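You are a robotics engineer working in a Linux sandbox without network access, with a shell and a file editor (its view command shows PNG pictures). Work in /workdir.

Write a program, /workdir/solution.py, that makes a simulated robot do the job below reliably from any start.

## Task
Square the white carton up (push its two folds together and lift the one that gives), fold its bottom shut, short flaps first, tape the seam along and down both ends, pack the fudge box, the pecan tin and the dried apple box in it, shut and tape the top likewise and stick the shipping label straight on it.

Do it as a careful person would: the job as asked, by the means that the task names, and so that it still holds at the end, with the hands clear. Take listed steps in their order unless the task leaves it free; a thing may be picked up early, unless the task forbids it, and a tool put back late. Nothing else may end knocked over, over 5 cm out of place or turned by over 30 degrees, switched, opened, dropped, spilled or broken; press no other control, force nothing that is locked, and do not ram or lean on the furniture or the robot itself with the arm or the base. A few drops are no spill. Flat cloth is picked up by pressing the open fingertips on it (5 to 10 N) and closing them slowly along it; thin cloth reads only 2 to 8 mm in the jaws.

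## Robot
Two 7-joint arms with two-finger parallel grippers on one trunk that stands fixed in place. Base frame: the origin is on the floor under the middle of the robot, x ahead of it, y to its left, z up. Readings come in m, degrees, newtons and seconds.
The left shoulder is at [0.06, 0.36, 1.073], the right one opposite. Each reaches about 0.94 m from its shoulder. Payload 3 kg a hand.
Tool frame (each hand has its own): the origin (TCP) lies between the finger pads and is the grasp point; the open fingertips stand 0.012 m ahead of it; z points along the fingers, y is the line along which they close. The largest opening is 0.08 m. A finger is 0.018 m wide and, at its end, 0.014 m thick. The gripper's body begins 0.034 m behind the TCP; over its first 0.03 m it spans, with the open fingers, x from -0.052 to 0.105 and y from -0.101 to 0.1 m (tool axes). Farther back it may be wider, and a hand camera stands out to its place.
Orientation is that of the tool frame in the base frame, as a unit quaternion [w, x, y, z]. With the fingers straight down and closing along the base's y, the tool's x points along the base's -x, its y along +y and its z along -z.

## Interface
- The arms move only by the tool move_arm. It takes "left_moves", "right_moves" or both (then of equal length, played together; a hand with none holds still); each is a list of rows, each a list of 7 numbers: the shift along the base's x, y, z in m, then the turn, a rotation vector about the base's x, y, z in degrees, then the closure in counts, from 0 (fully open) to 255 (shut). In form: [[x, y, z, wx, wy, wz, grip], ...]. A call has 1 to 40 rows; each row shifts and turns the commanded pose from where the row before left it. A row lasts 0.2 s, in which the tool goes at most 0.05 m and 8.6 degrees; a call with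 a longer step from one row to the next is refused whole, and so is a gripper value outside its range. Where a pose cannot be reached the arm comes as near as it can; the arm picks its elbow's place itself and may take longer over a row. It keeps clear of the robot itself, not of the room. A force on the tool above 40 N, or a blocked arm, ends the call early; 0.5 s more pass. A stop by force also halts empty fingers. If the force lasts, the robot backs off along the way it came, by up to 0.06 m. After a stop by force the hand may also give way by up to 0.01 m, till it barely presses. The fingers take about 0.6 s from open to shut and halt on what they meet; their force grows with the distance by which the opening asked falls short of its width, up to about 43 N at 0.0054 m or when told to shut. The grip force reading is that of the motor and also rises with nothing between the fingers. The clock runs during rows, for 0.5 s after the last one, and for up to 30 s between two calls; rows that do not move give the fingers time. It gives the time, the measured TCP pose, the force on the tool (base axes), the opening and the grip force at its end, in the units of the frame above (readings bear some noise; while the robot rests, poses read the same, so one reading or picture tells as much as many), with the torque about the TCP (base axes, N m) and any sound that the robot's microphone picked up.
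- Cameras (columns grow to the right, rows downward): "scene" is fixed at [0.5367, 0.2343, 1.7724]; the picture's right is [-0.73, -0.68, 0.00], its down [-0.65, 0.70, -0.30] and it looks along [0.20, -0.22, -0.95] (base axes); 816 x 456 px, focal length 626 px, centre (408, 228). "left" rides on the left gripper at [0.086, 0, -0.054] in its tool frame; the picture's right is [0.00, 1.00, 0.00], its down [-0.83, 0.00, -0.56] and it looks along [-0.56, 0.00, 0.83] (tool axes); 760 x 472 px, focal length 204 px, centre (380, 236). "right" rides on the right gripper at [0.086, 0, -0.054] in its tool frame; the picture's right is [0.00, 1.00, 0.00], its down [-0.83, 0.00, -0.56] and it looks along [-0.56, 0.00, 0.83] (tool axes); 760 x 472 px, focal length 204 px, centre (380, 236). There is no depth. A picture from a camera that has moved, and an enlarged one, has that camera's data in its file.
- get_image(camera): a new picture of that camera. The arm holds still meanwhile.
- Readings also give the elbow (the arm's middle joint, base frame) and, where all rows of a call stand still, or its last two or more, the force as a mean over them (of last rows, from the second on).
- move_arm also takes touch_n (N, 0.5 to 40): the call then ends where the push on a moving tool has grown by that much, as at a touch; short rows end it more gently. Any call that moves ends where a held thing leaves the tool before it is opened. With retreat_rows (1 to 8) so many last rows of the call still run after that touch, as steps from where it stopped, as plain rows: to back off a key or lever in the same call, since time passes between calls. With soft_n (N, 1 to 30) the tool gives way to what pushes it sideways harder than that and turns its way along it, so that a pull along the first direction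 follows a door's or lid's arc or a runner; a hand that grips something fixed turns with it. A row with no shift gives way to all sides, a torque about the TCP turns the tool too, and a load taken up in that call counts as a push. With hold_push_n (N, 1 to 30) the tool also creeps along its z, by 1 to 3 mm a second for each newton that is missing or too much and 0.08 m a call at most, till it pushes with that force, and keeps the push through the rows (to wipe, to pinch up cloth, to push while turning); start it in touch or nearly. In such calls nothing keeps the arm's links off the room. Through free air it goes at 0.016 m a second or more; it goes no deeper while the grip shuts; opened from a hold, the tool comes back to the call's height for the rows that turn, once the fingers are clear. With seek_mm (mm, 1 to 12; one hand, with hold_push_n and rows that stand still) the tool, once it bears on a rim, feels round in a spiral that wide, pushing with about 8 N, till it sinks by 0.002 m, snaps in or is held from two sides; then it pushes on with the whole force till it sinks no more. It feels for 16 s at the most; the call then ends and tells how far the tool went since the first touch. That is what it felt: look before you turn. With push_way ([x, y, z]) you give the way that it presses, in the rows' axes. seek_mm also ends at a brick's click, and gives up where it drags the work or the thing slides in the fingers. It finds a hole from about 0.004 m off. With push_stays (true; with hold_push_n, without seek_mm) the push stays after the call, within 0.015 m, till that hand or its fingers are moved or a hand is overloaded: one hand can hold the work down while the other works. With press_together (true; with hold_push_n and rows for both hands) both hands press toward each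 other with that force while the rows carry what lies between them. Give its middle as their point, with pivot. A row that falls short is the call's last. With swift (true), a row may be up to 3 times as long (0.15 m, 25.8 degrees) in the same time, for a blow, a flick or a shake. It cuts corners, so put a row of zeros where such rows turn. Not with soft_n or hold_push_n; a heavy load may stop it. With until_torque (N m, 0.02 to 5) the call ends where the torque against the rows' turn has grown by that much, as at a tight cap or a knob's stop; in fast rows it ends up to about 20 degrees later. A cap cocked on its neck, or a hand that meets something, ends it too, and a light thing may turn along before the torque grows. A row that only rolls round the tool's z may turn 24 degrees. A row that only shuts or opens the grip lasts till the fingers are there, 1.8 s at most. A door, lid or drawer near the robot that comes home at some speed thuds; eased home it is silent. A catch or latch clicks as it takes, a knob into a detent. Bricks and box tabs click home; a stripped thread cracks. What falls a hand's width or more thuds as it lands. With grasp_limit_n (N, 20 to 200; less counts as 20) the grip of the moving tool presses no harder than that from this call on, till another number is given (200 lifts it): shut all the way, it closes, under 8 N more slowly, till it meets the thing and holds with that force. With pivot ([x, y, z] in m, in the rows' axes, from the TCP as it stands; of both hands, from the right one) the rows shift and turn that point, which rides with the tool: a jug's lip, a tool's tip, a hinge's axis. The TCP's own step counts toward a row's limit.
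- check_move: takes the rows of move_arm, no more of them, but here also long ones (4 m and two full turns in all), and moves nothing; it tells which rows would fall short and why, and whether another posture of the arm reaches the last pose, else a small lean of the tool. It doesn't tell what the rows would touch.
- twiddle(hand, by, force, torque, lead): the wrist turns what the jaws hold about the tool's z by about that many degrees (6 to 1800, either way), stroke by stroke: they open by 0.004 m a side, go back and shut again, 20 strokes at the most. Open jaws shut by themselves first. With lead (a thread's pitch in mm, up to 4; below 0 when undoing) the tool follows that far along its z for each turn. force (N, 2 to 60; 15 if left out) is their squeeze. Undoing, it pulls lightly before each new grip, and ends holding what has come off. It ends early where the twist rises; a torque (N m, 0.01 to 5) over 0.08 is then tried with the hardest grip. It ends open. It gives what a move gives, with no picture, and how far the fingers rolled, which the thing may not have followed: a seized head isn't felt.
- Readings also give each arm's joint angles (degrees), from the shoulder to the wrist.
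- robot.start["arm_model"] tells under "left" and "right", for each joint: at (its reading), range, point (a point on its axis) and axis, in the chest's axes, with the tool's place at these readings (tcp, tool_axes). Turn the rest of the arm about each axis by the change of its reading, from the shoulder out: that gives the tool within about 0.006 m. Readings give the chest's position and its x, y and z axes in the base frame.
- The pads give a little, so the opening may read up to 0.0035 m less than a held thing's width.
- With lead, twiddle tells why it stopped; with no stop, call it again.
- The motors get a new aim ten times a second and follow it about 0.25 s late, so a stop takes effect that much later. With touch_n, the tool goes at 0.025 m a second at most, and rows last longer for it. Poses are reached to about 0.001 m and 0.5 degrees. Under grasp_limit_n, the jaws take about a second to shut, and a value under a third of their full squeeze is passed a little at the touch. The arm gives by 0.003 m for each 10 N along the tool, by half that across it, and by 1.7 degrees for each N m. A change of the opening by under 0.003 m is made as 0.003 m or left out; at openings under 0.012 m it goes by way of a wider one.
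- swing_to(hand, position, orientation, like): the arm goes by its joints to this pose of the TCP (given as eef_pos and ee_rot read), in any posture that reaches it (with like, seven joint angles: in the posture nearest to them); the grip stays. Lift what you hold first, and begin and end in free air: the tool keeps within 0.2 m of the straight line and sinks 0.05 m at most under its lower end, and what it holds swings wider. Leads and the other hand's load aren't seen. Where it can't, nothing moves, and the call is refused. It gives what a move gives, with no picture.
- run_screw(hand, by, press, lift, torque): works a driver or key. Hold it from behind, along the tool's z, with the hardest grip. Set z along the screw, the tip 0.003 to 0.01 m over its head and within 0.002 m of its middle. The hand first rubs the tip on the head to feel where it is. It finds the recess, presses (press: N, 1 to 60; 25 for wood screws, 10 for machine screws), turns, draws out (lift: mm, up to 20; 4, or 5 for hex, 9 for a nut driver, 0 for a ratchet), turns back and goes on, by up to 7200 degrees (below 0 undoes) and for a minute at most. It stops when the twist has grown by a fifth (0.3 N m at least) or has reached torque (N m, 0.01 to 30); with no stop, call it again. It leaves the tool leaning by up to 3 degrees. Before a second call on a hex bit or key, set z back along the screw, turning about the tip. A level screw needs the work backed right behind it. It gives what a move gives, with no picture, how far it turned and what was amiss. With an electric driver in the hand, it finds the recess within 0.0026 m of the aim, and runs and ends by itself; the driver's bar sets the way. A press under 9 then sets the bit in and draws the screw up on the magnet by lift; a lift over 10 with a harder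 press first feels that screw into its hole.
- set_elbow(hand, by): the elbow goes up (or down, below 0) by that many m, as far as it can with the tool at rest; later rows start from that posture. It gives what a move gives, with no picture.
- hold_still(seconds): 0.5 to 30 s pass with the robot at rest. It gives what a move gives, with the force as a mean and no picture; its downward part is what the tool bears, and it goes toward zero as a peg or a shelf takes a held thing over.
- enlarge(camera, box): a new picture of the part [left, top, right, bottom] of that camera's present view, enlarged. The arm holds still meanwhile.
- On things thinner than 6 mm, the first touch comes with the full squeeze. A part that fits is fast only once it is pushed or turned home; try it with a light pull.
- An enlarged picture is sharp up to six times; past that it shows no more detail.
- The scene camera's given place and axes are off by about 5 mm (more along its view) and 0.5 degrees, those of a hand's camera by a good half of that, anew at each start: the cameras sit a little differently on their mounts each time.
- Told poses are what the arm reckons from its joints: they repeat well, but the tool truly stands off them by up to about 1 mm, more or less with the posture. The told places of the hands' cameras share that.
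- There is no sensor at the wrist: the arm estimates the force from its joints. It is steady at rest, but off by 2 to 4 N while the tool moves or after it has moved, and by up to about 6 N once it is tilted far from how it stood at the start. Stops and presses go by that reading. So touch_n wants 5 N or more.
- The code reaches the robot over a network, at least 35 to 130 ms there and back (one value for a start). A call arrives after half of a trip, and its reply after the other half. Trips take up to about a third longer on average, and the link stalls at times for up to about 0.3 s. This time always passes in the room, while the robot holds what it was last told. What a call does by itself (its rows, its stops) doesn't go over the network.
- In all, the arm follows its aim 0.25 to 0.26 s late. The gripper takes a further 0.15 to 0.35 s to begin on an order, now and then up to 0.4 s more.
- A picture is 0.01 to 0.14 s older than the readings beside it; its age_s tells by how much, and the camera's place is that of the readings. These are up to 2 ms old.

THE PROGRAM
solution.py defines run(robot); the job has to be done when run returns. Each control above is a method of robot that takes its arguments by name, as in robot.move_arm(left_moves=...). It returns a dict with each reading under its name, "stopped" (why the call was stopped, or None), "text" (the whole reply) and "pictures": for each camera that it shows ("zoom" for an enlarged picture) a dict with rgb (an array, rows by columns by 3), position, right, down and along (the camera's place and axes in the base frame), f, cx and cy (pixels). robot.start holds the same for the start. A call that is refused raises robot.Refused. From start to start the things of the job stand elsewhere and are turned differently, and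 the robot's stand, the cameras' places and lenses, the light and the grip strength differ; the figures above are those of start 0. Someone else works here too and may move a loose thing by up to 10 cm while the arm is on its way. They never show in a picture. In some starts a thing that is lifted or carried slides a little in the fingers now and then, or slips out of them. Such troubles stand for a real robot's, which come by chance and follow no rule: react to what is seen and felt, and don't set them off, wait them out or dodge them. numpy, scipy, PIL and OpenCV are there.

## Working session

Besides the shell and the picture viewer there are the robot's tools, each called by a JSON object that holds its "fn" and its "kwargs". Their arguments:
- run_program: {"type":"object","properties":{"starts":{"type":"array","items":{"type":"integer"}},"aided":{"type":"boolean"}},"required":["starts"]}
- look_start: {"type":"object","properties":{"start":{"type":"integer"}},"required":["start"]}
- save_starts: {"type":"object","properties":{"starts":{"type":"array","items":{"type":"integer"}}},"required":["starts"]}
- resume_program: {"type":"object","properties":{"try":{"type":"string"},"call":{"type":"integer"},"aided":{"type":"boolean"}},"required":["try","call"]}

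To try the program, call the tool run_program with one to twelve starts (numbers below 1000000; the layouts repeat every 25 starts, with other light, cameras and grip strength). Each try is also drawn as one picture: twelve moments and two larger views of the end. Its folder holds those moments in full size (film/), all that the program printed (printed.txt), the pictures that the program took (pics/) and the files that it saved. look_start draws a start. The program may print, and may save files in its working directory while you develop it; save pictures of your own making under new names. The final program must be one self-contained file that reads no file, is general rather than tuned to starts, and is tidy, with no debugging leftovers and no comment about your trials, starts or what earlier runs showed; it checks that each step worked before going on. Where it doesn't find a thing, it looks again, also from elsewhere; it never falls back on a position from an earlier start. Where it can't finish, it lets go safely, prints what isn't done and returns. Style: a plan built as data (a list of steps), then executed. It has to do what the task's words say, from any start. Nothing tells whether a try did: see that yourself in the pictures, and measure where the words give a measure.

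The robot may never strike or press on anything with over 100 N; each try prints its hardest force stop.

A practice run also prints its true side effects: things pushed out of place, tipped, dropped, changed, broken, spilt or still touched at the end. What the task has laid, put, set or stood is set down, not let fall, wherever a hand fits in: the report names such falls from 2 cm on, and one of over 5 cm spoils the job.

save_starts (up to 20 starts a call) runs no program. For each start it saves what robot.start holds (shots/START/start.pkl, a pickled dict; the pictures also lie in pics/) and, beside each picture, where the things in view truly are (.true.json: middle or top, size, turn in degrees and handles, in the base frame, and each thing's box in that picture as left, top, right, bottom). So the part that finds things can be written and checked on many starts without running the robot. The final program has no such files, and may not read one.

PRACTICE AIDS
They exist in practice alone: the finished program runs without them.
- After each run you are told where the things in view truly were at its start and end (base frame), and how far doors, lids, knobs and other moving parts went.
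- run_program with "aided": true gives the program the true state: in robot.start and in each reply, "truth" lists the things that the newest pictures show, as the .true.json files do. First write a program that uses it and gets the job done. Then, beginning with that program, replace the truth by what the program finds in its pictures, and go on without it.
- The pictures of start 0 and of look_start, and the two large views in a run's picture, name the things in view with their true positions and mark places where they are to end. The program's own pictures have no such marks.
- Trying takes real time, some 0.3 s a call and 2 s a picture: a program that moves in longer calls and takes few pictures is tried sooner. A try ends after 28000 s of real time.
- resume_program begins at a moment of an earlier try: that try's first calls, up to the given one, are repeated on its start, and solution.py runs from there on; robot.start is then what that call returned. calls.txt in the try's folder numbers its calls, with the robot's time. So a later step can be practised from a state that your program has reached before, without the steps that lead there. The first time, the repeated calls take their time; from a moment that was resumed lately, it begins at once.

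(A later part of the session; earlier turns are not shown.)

```bash
cd /workdir && cat src/c_poses.py
```

```text
# ---------------------------------------------------------------- hand poses, in the frames of the things

SURVEY = {LEFT: Pose(vec(0.66, 0.52, 0.42), lean(LEFT, 34), OPEN), RIGHT: Pose(vec(0.66, -0.2, 0.42), lean(RIGHT, 34), OPEN)}
HOME = {LEFT: Pose(vec(0.05, 0.25, 0.3), lean(LEFT, 65), OPEN), RIGHT: Pose(vec(-0.07, -0.25, 0.3), lean(RIGHT, 65), OPEN)}
PEERING = {side: Pose(vec(0, side * 0.18, 0.3), lean(side, 40), OPEN) for side in HANDS}
SQUARE = 72
FOLD = (LENGTH + WIDTH) / 2
# While the carton rises: its shear, the squeeze, and the lean and height of the left hand.
RISE = np.array([(2, 0.009, 15, 0.003), (7, 0.009, 15, 0.003), (10, 0.008, 15, 0.003), (16, 0.005, 19, 0.005),
                 (25, 0.004, 25, 0.007), (40, 0.003, 35, 0.0125), (55, 0.002, 45, 0.022), (70, 0.002, 55, 0.03),
                 (80, 0.001, 62, 0.035), (90, 0.0005, 62, 0.035)])
DRAGGING = tip_at(vec(0, -0.025, 0.005), lean(LEFT, 0), 0, 0.07)
GUN_GRASP = Pose(vec(-0.095, -0.0256, 0.035), reaching(30), 0.06)
LABEL_LINE = -0.028
PACKING_TILT = 12
# Where along the carton each of the goods had best lie, and where the hand fits in, upright or dipped sideways.
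PACKING_ORDER = {FUDGE: -0.05, TIN: 0.04, APPLE: -0.05}
SLOTS = [(y, 0) for y in sweep(-0.05, 0.05, 0.01)] + [(side * y, side * 20) for side in HANDS for y in (0.037, 0.046, 0.055)]


def both(path):
    return {side: path(side) for side in HANDS}


def gun_grasps(gun, neat):
    """Poses for taking the gun as it lies on either side at the origin, best first: by the handle, then by the roller."""
    mirror = vec(1, cos(GUN_RESTS[gun.stance][0]), 1)
    if neat:
        return [GUN_GRASP._replace(p=GUN_GRASP.p * mirror)]
    return [Pose(GUN_GRASP.p * mirror + offset * X, rot(X, roll) @ rot(Z, turn) @ reaching(tilt), 0.06) for roll in (0, 12, -12)
            for offset in (0.015, -0.02, -0.06) for turn, tilt in ((180, -8), (180, 20), (0, 30), (0, 5))] + [
        Pose(ROLLER * mirror + 0.016 * Z, rot(Z, turn) @ reaching(tilt), 0.06) for tilt in (15, 35, 50) for turn in range(-90, 271, 20)]


def grasps(thing, neat):
    """Poses for taking a thing that rests at the origin, best first. Jaws that close askew turn it to their line."""
    if thing.name == GUN:
        return gun_grasps(thing, neat)
    length, width, height = thing.size
    slants = [(PACKING_TILT, 0, 0, 0)] if neat else [
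        (tilt, roll, offset, skew) for skew in (0, 28, -28) for roll in (0, 12, -12, 22, -22, 30, -30)
        for tilt in (PACKING_TILT, 0, 25, 38, -12, 50) for offset in sorted({0, min(0, width - length) / 2, max(0, length - width) / 2}, key=abs)]
    turns = sorted(range(0, 360, max(15, thing.period)), key=lambda turn: abs(wrap(thing.yaw + turn + 20)))
    return [Pose(vec(offset, 0, height - (0 if neat else 0.005)), rot(Z, skew) @ rot(X, roll) @ reaching(tilt),
                 OPEN if skew else min(width + 0.022, OPEN)).turned(rot(Z, turn)) for tilt, roll, offset, skew in slants for turn in turns]


def hovering(pose):
    return pose.moved(0.11 * Z).jaws(OPEN)


def packing(y, z, dip):
    return Pose(vec(-0.012, y, z), rot(X, dip) @ reaching(PACKING_TILT), 0)


def squaring(shear, slide, gap=0):
    """Both hands at the folds of a rising carton, in the frame it had when flat."""
    squeeze, tilt, height = (np.interp(shear, RISE[:, 0], column) for column in RISE.T[1:])
    slid = slide * max(0, 1 - cos(shear) / cos(40))
    inset = (height * cos(shear) / sin(shear) if shear > 30 else 0) - BOARD * sin(shear)
    foot = FOLD - slid - inset - squeeze + gap
    head = FOLD - LENGTH - slid - WIDTH * cos(shear) - BOARD * sin(shear) + squeeze - gap
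    return {LEFT: tip_at(vec(0, foot, height), lean(LEFT, tilt), PAD, 0.03),
            RIGHT: tip_at(vec(0, head, 0.0035 + 0.146 * sin(shear)), lean(RIGHT, 20), PAD, 0.03)}


def locking(angle, gap=0):
    """The shut left fingers as they fold in the near short flap of the squared, lying carton."""
    along, normal = vec(-cos(angle), -sin(angle), 0), vec(-sin(angle), cos(angle), 0)
    R = rot(Z, max(15, (angle - 30) * 0.62)) @ lean(LEFT, 72)
    corners = block((-PAD, PAD), (-FINGER, FINGER), [0]) @ R.T
    point = vec(-0.0455, LENGTH / 2, 0.095) + 0.06 * along + normal * (BOARD + gap - (corners @ normal).min())
    return tip_at(point, R, 0, 0)


def lifting(rim, angle, opening, lift=0):
    """The left hand on the upper flap of a lying carton that is turned up by the angle."""
    half = (rim + FLAP) / 2
    pinch = Pose(vec(SIDE - BOARD / 2, 0.06, half - 0.011), lean(LEFT, 40), opening).turned(rot(Y, angle - 90))
    return pinch.moved(Z * (SIDE * cos(angle) + half * sin(angle) + lift))


def clasping(side, angle, squeeze, lift=0):
    """A hand on an end wall of the carton that is turned from its flaps onto its side by the angle."""
    point = rot(Y, angle) @ vec(-0.05, side * (END - squeeze), 0.06) + Z * (SIDE * sin(angle) + 0.09 * cos(angle) + lift)
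    roll = rot(Y, angle - 75)
    return tip_at(point + PAD * roll @ Z, roll @ lean(side, 81), PAD, 0.02)


def pushing_in(side, rim, angle, gap=0):
    """Fingertips on the outside of a short flap."""
    along, normal = vec(0, -side * sin(angle), cos(angle)), vec(0, side * cos(angle), sin(angle))
    R = lean(side, 70)
    gap += BOARD + max(0, -2 * PAD * R[:, 0] @ normal)
    point = vec(0, side * LENGTH / 2, rim - 0.003) + along * np.interp(angle, (-65, 0), (0.056, 0.036)) + gap * normal
    return tip_at(point, R, -PAD, 0.05)


def pushing_out(side, rim, angle, gap=0):
    """Fingertips on the inside of a short flap that is folded out by the angle."""
    along, normal = vec(0, side * sin(angle), cos(angle)), vec(0, -side * cos(angle), sin(angle))
    point = vec(0, side * LENGTH / 2, rim - 0.005) + 0.058 * along + normal * (gap + 0.006 * cos(min(90, 3 * angle)))
    return tip_at(point, lean(side, 20), -PAD, 0.04)


def bridging(rim, y, z):
    """The open left hand, with a finger over each short flap."""
    return tip_at(vec(0.005, y, rim + z), rot(Z, 180) @ reaching(18), -PAD, OPEN)


def pinching(side, carton, angle, opening, tilt, out=0):
    """The left hand on the end of the far long flap, or the right one on that of the near one."""
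    hinge = vec(side * WIDTH / 2, side * (0.096 + out - WIDTH / 2 * cos(carton.shear)), carton.rim + 0.0005)
    return Pose(vec(side * BOARD / 2, 0, 0.058), lean(side, tilt), opening).turned(rot(Y, -side * angle)).moved(hinge)


def holding(rim, z, opening, out=0, raised=0):
    """The right hand over the end of the seam, with a finger on each long flap."""
    return tip_at(vec(0, -0.085 - out, rim + z), rot(Z, 0.8 * raised) @ lean(RIGHT, 55 - raised), -PAD, opening)


def sliding(side, carton, gap):
    """A hand on a long flap of the spread carton, or on an end wall of another; it has hold where the gap is below zero."""
    if carton.spread:
        return pinching(side, carton, carton.far if side == LEFT else carton.near, 0.04 * (gap >= 0), 72, max(0, gap))
    return tip_at(vec(0, side * (END + gap), carton.rim - 0.014), lean(side, 79), PAD, 0.06)


def nudging(rim, half, offset, side, angle, gap=0, lift=0):
    """Shut fingers against a wall near its corner, for turning the carton on the spot."""
    R = lean(LEFT, 25) if side == LEFT else rot(Z, -30) @ lean(RIGHT, 35)
    normal = side * rot(Z, angle) @ X
    along = np.cross(Z, normal)
    tips = block((-PAD, PAD), (-FINGER, FINGER), (-0.008, TIP)) @ R.T
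    point = normal * (half + gap - (tips @ normal).min()) + along * (offset - tips.mean(0) @ along)
    return Pose(point + Z * (rim + lift - 0.022 - tips[:, 2].min()), R, 0)


def rolling(y, z, slant):
    """The hand that has the gun's roller at (0, y, z) and its handle slanted to the left from upright."""
    axes = np.column_stack([vec(0, -sin(slant), -cos(slant)), vec(0, -cos(slant), sin(slant)), -X])
    return GUN_GRASP.jaws(0).moved(-ROLLER).turned(axes).moved(vec(0, y, z))


def poising(rim):
    """The hand with the gun beside the carton, turned to where the elbow can swing freely."""
    return Place(0.02, 0.19, -25).pose(rolling(0, rim + 0.05, 40))


def passing(roll=0):
    """The left hand as it holds the gun up, and the right one at the handle's end, rolled round it."""
    left = Place(0.67, -0.18, -30).pose(rolling(0, 0.11, 10))
    axes = left.R @ GUN_GRASP.R.T
    end = vec(HANDLE[0, 0] + 0.008, *HANDLE.mean(axis=0)[1:])
    return left, Pose(left.p + axes @ (end - GUN_GRASP.p), axes @ rot(X, roll) @ reaching(90), 0)


def nipping(x, z, opening=0, pitch=42):
    """Jaws above one another that point along x and down by the pitch."""
    return Pose(vec(x, 0, z), reaching(90 - pitch) @ rot(Z, 90), opening)


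def peeling(x, z, opening=0):
    """The jaws at the free edge of the label on its feeder, shifted by x and z."""
    return nipping(LABEL[0, 0] + x, LABEL[0, 2] + z, opening)


def sticking(y, z, opening=0, pitch=35):
    """The right hand with the label, over the near half of the lid."""
    return nipping(y, ON_BOTTOM + z, opening, pitch).turned(rot(Z, 90)).moved(LABEL_LINE * X)


def dabbing(y, z, opening=0.04):
    """The left fingertips over the label on the lid."""
    return tip_at(vec(LABEL_LINE, y, ON_BOTTOM + z), lean(LEFT, 40), -PAD, opening)


HAND_POINTS = np.vstack([lattice(sides, 0.02) for sides in HAND_BODY])


def hand_points(pose):
    return np.vstack([HAND_POINTS] + [block(*sides) for sides in finger_blocks(pose.w)]) @ pose.R.T + pose.p


def ceiling(points):
    """A chart of how high a thing may stand without meeting the points."""
    chart = np.ones(GRID.shape[:2], np.float32)
    np.minimum.at(chart.reshape(-1), cells(np.arange(chart.size).reshape(chart.shape), points), points[:, 2])
    return cv2.erode(chart, np.ones((5, 5)))


def pokes(points, limit):
    """Whether any of the points stands higher than the chart allows."""
    return (cells(limit, points) < points[..., 2] + 0.003).any(axis=-1)


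LID = lattice(((-SIDE, SIDE), (-END, END), (ON_BOTTOM, ON_BOTTOM)), 0.015)
# How low the carton and the hands come around the place where it is worked on.
WORK_ROOM = np.vstack([[rot(Z, turn) @ (0.133, 0, 0) for turn in range(0, 360, 6)]] + [lattice((xs, ys, (z, z)), 0.015) for xs, ys, z in [
    ((-0.1, 0.1), (-0.12, 0.12), 0.0),
    ((-0.12, 0.12), (-0.12, 0.12), 0.06),
    ((-0.08, 0.08), (-0.19, 0.19), 0.05),
    ((-0.08, 0.08), (-0.21, 0.21), 0.015),
    ((-0.12, -0.06), (-0.26, 0.26), 0.045),
    ((-0.24, -0.14), (-0.22, -0.12), 0.03),
    ((0.14, 0.22), (0.12, 0.22), 0.05),
]])
```

```bash
cd /workdir && cat src/d_hand.py
```

```text
# ---------------------------------------------------------------- getting about, looking, and moving loose things

Hold = namedtuple("Hold", "name hand grasp")
NOWHERE = np.empty((0, 3))


class Handling:
    """What the steps of the job have in common."""

    def __init__(self, robot):
        self.rig = Rig(robot)
        self.scene = Scene(self.rig)
        self.station = self.gun_home = self.held = None
        self.lost, self.outcomes, self.views = set(), [], {}

    def travel(self, place, goals, height=0.28, then=None, direct=False):
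        """Take the hands to their goals over the top of everything."""
        paths = {hand: over(place.inverse.pose(self.rig.aim[hand]), goal, height) for hand, goal in goals.items()}
        self.rig.fly(place, paths, then, direct)

    def go_home(self, *hands):
        """Take the hands to where they overlook the carton, elbows out."""
        rig = self.rig
        goals = {hand: self.station.pose(HOME[hand]) for hand in hands}
        goals = {hand: goal for hand, goal in goals.items() if np.linalg.norm(goal.p - rig.aim[hand].p) > 0.002}
        if goals:
            self.travel(BASE, goals, 0.2)
        for hand, goal in goals.items():
            rig.settle(hand, rig.arms[hand].solve(goal, ELBOW_OUT, 60, keep_elbow=True)[0])

    def make_way(self, hand, pose):
        """Take the other hand aside if this one is to come near its half of the table."""
        if hand * self.station.local(pose.p)[1] < 0.1:
            self.travel(BASE, {-hand: SURVEY[-hand].moved((-0.15, -0.2 * hand, 0))})

    def lookouts(self):
        """Ever more pictures of the table, from one place after another."""
        views = []
        if self.station:
            self.travel(self.station, PEERING)
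            views += self.scene.look(*HANDS)
        for shift in (0, (0.05, -0.08, 0), (-0.05, 0.1, 0.05)):
            self.travel(BASE, {hand: pose.moved(shift) for hand, pose in SURVEY.items()})
            views += self.scene.look(*HANDS)
            yield views

    def observe(self, *guesses, hands=HANDS):
        """Look at the carton with free hands and tell how it is, starting from guesses."""
        scene = self.scene
        self.go_home(*hands)
        views = scene.look(*hands)
        if not scene.seek_carton(views, guesses or [scene.carton, *self.outcomes]):
            self.lost.add(CARTON)
            raise Trouble("the carton is not where it should be")
        self.views, self.outcomes = dict(zip(hands, views)), []
        return scene.carton

    # -------- after a mishap

    def let_go(self):
        """Set down what is held and take both hands off the work."""
        rig = self.rig
        for _ in range(3):
            if self.held:
                with suppress(Trouble):
                    rig.grip([self.held.hand], 0)
                    self.set_down(self.scene.things[self.held.name].place)
        if self.held:
            self.lose()
        for hand in HANDS:
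            with suppress(Trouble):
                rig.grip([hand], min(OPEN, rig.opening(hand) + 0.02))
                if rig.aim[hand].p[2] < 0.27:
                    rig.move(BASE, {hand: [rig.aim[hand].backed(0.045)]}, 0.015)
            with suppress(Trouble):
                rig.shift(hand, max(0, 0.3 - rig.aim[hand].p[2]) * Z)

    def lose(self):
        self.lost.add(self.held.name)
        self.held = None

    def recover(self):
        """See how the carton is now, and find what has been lost."""
        scene = self.scene
        if CARTON in self.lost:
            self.search(CARTON, scene.seek_lost_carton)
        elif self.station:
            self.observe()
        for name in list(self.lost):
            self.search(name, partial(scene.seek, name, lost=True))

    def search(self, name, seek):
        if not any(map(seek, self.lookouts())):
            raise Trouble(f"the {name} is not to be found")
        self.lost.remove(name)
        self.observe()

    def sight(self, name, *hands):
        """Look at a thing where it is thought to be and tell how it lies."""
        if not self.scene.seek(name, self.scene.look(*hands)):
            self.lost.add(name)
            raise Trouble(f"the {name} is not where it should be")
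        return self.scene.things[name]

    # -------- choosing grasps and places

    def feasible(self, hand, pose, chart):
        """Whether the hand can take a pose near the table, whose heights the chart gives."""
        points = hand_points(pose)
        return (points[:, 2] > cells(chart, points) + 0.003).all() and self.rig.arms[hand].reaches(pose)

    def holds(self, thing, neat):
        """The feasible ways to take a thing, best first. A neat one serves for packing it or taping with it."""
        chart, hands = self.scene.heights(but=[thing.name], margin=0.005), [RIGHT, LEFT]
        if neat and thing.name == GUN:
            hands = [LEFT] if self.station.local(thing.pose(GUN_GRASP).p)[1] > 0.1 else []
        elif neat:
            chart[footprint(self.station.point(block((-0.135, 0.135), (-0.2, 0.2), [0])))] = ON_FLAPS
            hands = [hand for hand in hands if self.rig.arms[hand].slack(self.station.pose(packing(0.03 * hand, 0.2, 0))) > 0.008]
        return (Hold(thing.name, hand, grasp) for grasp in grasps(thing, neat) for hand in hands
                if self.feasible(hand, thing.pose(grasp), chart))

    def onward(self, hold, neat, spot):
        """The poses that follow the hover over a thing, which is to be used or set down at the spot."""
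        thing = self.scene.things[hold.name]
        pose = thing.pose(hold.grasp)
        if neat and hold.name == GUN:
            return [pose, passing()[0] if thing.stance else self.station.pose(poising(self.scene.carton.rim))]
        return [pose, *over(pose, spot.pose(hold.grasp), 0.1)] if spot else [pose]

    def choose_hold(self, name, neat=False, spot=None):
        """The best way to take a thing that the arm can go through with, if there is one."""
        rig, chart = self.rig, self.scene.heights(but=[name], margin=0)
        for hold in islice(self.holds(self.scene.things[name], neat), 30):
            then = self.onward(hold, neat, spot)
            if ((not spot or self.feasible(hold.hand, then[-1], chart))
                    and rig.route(hold.hand, over(rig.aim[hold.hand], hovering(then[0])), then)[1] < EASY):
                return hold
        return None

    def free_spot(self, hold, room):
        """The nearest place out of the way where a thing can be set down and taken again neatly, or failing that, taken in any way."""
        (name, hand, grasp), scene, rig = hold, self.scene, self.rig
        thing, arm, room = scene.things[name], rig.arms[hand], [self.station.point(WORK_ROOM), room]
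        if name != GUN:
            room.append(hand_points(scene.things[GUN].pose(GUN_GRASP)))
        limit, inland = cv2.erode(ceiling(np.vstack(room)), np.ones((5, 5))), depth(scene.table) > 0.02
        chart, crowded = (scene.heights(but=[name], margin=margin) for margin in (0.01, 0.01 if name == GUN else 0.04))
        spots = [Place(x, y, thing.yaw + turn) for x, y, _ in GRID[::4, ::4][(inland & (crowded == 0) & (limit > 0))[::4, ::4]]
                 for turn in (range(-180, 180, 20) if name == GUN else range(-90, 91, 30))]
        roof = thing.resting(BASE).roof()
        makeshift = None
        for spot in sorted(spots, key=lambda spot: spot.distance(thing) + 0.001 * abs(spot.yaw - thing.yaw)):
            top, pose = spot.point(roof), spot.pose(grasp)
            if (arm.slack(pose) > 0 and cells(inland, top).mean() > 0.93 and not cells(crowded, top).any() and not pokes(top, limit)
                    and self.feasible(hand, pose, chart) and rig.route(hand, [hovering(pose)], [pose], direct=True)[1] < EASY):
                if any(self.handy(later, spot) for later in self.holds(thing.resting(spot), neat=True)):
                    return spot
                if not makeshift and spot.distance(arm.shoulder) < 0.72 and spot.distance(thing) + 0.001 * abs(spot.yaw - thing.yaw) > 0.08:
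                    makeshift = spot
        if not makeshift:
            raise Trouble(f"there is no room for the {name}")
        return makeshift

    def handy(self, hold, spot):
        """Whether the hold is well within reach when the thing lies at the spot, and turned to suit the wrist."""
        arm, pose = self.rig.arms[hold.hand], spot.pose(hold.grasp)
        twist = wrap(bearing(pose.R[:, 0]) - bearing(pose.p - arm.shoulder))
        return arm.slack(pose) > 0.02 and (-85 < twist < -40 if hold.name == GUN else abs(twist - 30 * hold.hand) < 45)

    # -------- taking and setting down

    def approach(self, name, neat=False, spot=None):
        """Come down close over a thing that is seen to lie still, and tell how to take it."""
        rig, things = self.rig, self.scene.things
        for _ in range(4):
            thing, hold = things[name], self.choose_hold(name, neat, spot)
            if not hold:
                raise Trouble(f"the {name} can't be reached")
            then = self.onward(hold, neat, spot)
            self.make_way(hold.hand, then[0])
            self.travel(BASE, {hold.hand: hovering(then[0])}, then={hold.hand: then})
            if self.lies_still(thing, hold.hand):
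                thing = things[name]
                rig.move(thing, {hold.hand: [hold.grasp.moved(0.035 * Z)] * 3}, 0.02)
                if self.lies_still(thing, hold.hand):
                    things[name] = thing
                    return hold
        raise Trouble(f"the {name} does not stay in its place")

    def lies_still(self, thing, hand):
        seen = self.sight(thing.name, *HANDS if thing.askew else [hand])
        turn = wrap(seen.yaw - thing.yaw, thing.period)
        if seen.stance == thing.stance:
            self.scene.things[thing.name] = seen.turned_to(thing.yaw + turn)
        return seen.stance == thing.stance and seen.place.distance(thing) < 0.012 and abs(turn) < 12

    def check_held(self):
        name, hand, _ = self.held
        if abs(self.rig.opening(hand) - (np.ptp(HANDLE[:, 1]) if name == GUN else self.scene.things[name].size[1])) > 0.018:
            self.lose()
            raise Trouble(f"the {name} is not in the hand")

    def take(self, hold):
        (name, hand, grasp), rig = hold, self.rig
        thing = self.scene.things[name]
        if name == GUN:
            self.gun_home = self.gun_home or thing.place
        rig.move(thing, {hand: [grasp.moved(lift * Z) for lift in (0.05, 0.02, 0.008, 0)]}, 0.02)
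        self.held = hold
        rig.grip([hand], 0, grasp_limit_n=200 if name == GUN else 20)
        self.check_held()
        rig.shift(hand, 0.02 * Z, 0.01)

    def carry(self, goal, then=()):
        """Take what is held to a pose of the hand, as low as the things on the way allow."""
        (name, hand, grasp), start = self.held, self.rig.aim[self.held.hand]
        roof, chart = self.scene.things[name].resting(BASE).roof(), self.scene.heights(but=[name], margin=0.02)
        bulk = np.vstack([(np.vstack([roof, roof * (1, 1, 0)]) - grasp.p) @ grasp.R, HAND_POINTS])

        def clear(height):
            ends = [pose.moved(max(0, height - pose.p[2]) * Z) for pose in (start, goal)]
            points = np.vstack([bulk @ pose.R.T + pose.p for pose in ends[:1] + between(*ends)])
            return (points[:, 2] > cells(chart, points) + 0.025).all()

        self.travel(BASE, {hand: goal.jaws(0)}, next(filter(clear, sweep(0.05, 0.5, 0.01)), 0.5), {hand: then}, direct=name == GUN)
        self.check_held()

    def set_down(self, spot):
        self.check_held()
        (name, hand, grasp), rig = self.held, self.rig
        self.carry(spot.pose(grasp.moved(0.02 * Z)))
        rig.move(spot, {hand: [grasp.jaws(0).moved(0.0015 * Z)]}, 0.005)
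        rig.grip([hand], grasp.w)
        self.held, self.scene.things[name] = None, self.scene.things[name].resting(spot)
        rig.move(spot, {hand: [grasp.moved(0.03 * Z), grasp.moved(0.11 * Z)]}, 0.03)

    def transfer(self, name, room=NOWHERE, spot=None):
        """Move a thing to the spot, or else to a handy place outside the room."""
        hold = self.approach(name, spot=spot)
        spot = spot or self.free_spot(hold, room)
        self.take(hold)
        self.set_down(spot)
        self.go_home(hold.hand)
        self.go_home(*HANDS)

    def make_handy(self, name, room=NOWHERE):
        """See to it that a thing lies outside the room and can be taken neatly."""
        for _ in range(3):
            if not pokes(self.scene.things[name].roof(), ceiling(room)) and self.choose_hold(name, neat=True):
                return
            self.uncover(name, room)
            self.transfer(name, room)

    def uncover(self, name, room):
        """Move away the neighbours that bar the way to a thing."""
        scene, thing = self.scene, self.scene.things[name]
        around = thing.place.point(lattice(((-0.12, 0.12), (-0.12, 0.12), (0, 0)), 0.015))
        beside = pokes(scene.carton.place.point(LID), ceiling(around)) and not scene.carton.lying and not scene.carton.holds(thing)
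        if beside and not self.choose_hold(name):
            self.slide(self.place_off(thing))
        for other in sorted((scene.things[other] for other in LOOSE if other != name), key=thing.place.distance):
            if (thing.place.distance(other) < 0.2 and not scene.carton.holds(other)
                    and not self.choose_hold(name) and self.choose_hold(other.name)):
                self.transfer(other.name, np.vstack([room, around]))

    # -------- shifting the carton

    def pinch(self, *hands):
        self.rig.grip(hands, 0, grasp_limit_n=200)
        if not all(0.0015 < self.rig.opening(hand) < 0.007 for hand in hands):
            raise Trouble("the flap is not between the fingers")

    def contents(self):
        return [name for name in GOODS if self.scene.carton.holds(self.scene.things[name])]

    def place_off(self, thing):
        """The place farthest from the thing that the carton can be slid to."""
        carton, chart = self.scene.carton, self.scene.heights(but=[CARTON, *self.contents()], margin=0)
        bare = (chart == 0) & (depth(self.scene.table) > 0.01)
        places = [carton.place.shifted(x, y) for x, y, _ in lattice(((-0.03, 0.09), (-0.15, 0.15), (0, 0)), 0.03)]
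        return max((place for place in places
                    if all(cells(bare, carton.place.toward(place, part).point(LID)).all() for part in (0.5, 1))
                    and all(self.feasible(side, place.pose(sliding(side, carton, 0.03)), chart) for side in HANDS)),
                   key=thing.place.distance, default=carton.place)

    def slide(self, goal):
        """Take the standing carton between both hands and slide it to the goal."""
        rig, carton, things = self.rig, self.scene.carton, self.scene.things
        start, contents = carton.place, self.contents()
        steps = both(lambda side: [sliding(side, carton, gap).moved(lift * Z) for gap, lift in ((0.04, 0.07), (0.03, 0.02), (0.01, 0))])
        held = both(lambda side: sliding(side, carton, -0.007))
        self.outcomes = [carton.at(goal)]
        rig.fly(start, both(lambda side: steps[side][:1]), steps, direct=True)
        rig.move(start, steps, 0.02)
        rig.move(start, both(lambda side: [sliding(side, carton, 0), held[side]]), 0.004)
        if carton.spread:
            self.pinch(*HANDS)
        rig.move(BASE, both(lambda side: [start.toward(goal, part).pose(held[side].moved(0.004 * Z)) for part in sweep(0, 1, 0.2)]), 0.012)
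        rig.move(goal, both(lambda side: [held[side], sliding(side, carton, 0)]), 0.004)
        rig.grip(HANDS, steps[LEFT][0].w)
        for name in contents:
            things[name] = things[name].at(goal.shifted(*start.inverse.shifted(*things[name].place)))
        rig.move(goal, both(lambda side: steps[side][::-1]), 0.02)
        self.observe(carton.at(goal))

    def centre(self):
        """See to it that the standing carton is at the station."""
        for _ in range(2):
            carton = self.scene.carton
            if self.station.distance(carton) > 0.025 or abs(carton.yaw - self.station.yaw) > 8:
                self.slide(self.station)

    # -------- righting a fallen gun

    def tip_gun_over(self):
        """Tip the gun from its edge onto a side, the proper one if there is room."""
        rig, scene, gun = self.rig, self.scene, self.scene.things[GUN]
        chart, proper = scene.heights(but=[GUN], margin=0.005), sin(GUN_RESTS[gun.stance][0])
        bare = (chart == 0) & (depth(scene.table) > 0.01)
        sides = sorted((proper, -proper), key=lambda side: not cells(bare, gun.place.point(0.11 * side * Y)))
        for side, tilt, turn, hand in product(sides, (20, 40, 60), range(0, 360, 30), HANDS):
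            stroke = [gun.pose(Pose(vec(0, side * y, 0.095), rot(Z, turn) @ reaching(tilt), 0)) for y in (-0.06, 0.03)]
            if (all(self.feasible(hand, pose, chart) for pose in stroke) and self.feasible(hand, stroke[0], scene.heights(margin=0))
                    and rig.route(hand, over(rig.aim[hand], stroke[0]), stroke)[1] < EASY):
                self.make_way(hand, stroke[0])
                self.travel(BASE, {hand: stroke[0].moved(0.06 * Z)}, then={hand: stroke})
                self.lost.add(GUN)
                rig.move(BASE, {hand: stroke}, 0.008)
                self.recover()
                return
        raise Trouble("the tape gun can't be tipped over")

    def roll_gun_over(self):
        """Hold the gun up, and let the right hand roll it round by the end of its handle."""
        rig, gun = self.rig, self.scene.things[GUN]
        left, turn = passing()[0], [passing(roll)[1] for roll in sweep(0, -180, 30)]
        self.make_way(LEFT, left)
        self.take(self.approach(GUN, neat=True))
        self.carry(left)
        self.travel(BASE, {RIGHT: turn[0].backed(0.045).jaws(0.06)}, then={RIGHT: turn})
        rig.move(BASE, {RIGHT: [turn[0].jaws(0.06)]}, 0.015)
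        self.lost.add(GUN)
        self.hand_over(LEFT, 0.07)
        rig.move(BASE, {RIGHT: turn})
        rig.move(BASE, {LEFT: [left.jaws(0.06)]}, 0.015)
        self.hand_over(RIGHT, 0.045)
        self.make_way(LEFT, left)
        self.held, self.scene.things[GUN] = Hold(GUN, LEFT, GUN_GRASP), gun._replace(stance=0)
        self.set_down(gun.place.shifted(0, -2 * GUN_GRASP.p[1]))
        self.recover()

    def hand_over(self, giver, distance):
        rig = self.rig
        rig.grip([-giver], 0, grasp_limit_n=200)
        if rig.opening(-giver) < 0.015:
            raise Trouble("the tape gun is not in the other hand")
        rig.grip([giver], 0.06)
        rig.move(BASE, {giver: [rig.aim[giver].backed(distance)]}, 0.02)

    def ready_gun(self):
        """See to it that the gun lies on its proper side, handy and out of the way."""
        for _ in range(3):
            if self.scene.things[GUN].stance > 1:
                self.tip_gun_over()
                continue
            self.make_handy(GUN, self.station.point(WORK_ROOM))
            if not self.scene.things[GUN].stance:
                return
            self.roll_gun_over()
        raise Trouble("the tape gun does not lie on its proper side")
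```

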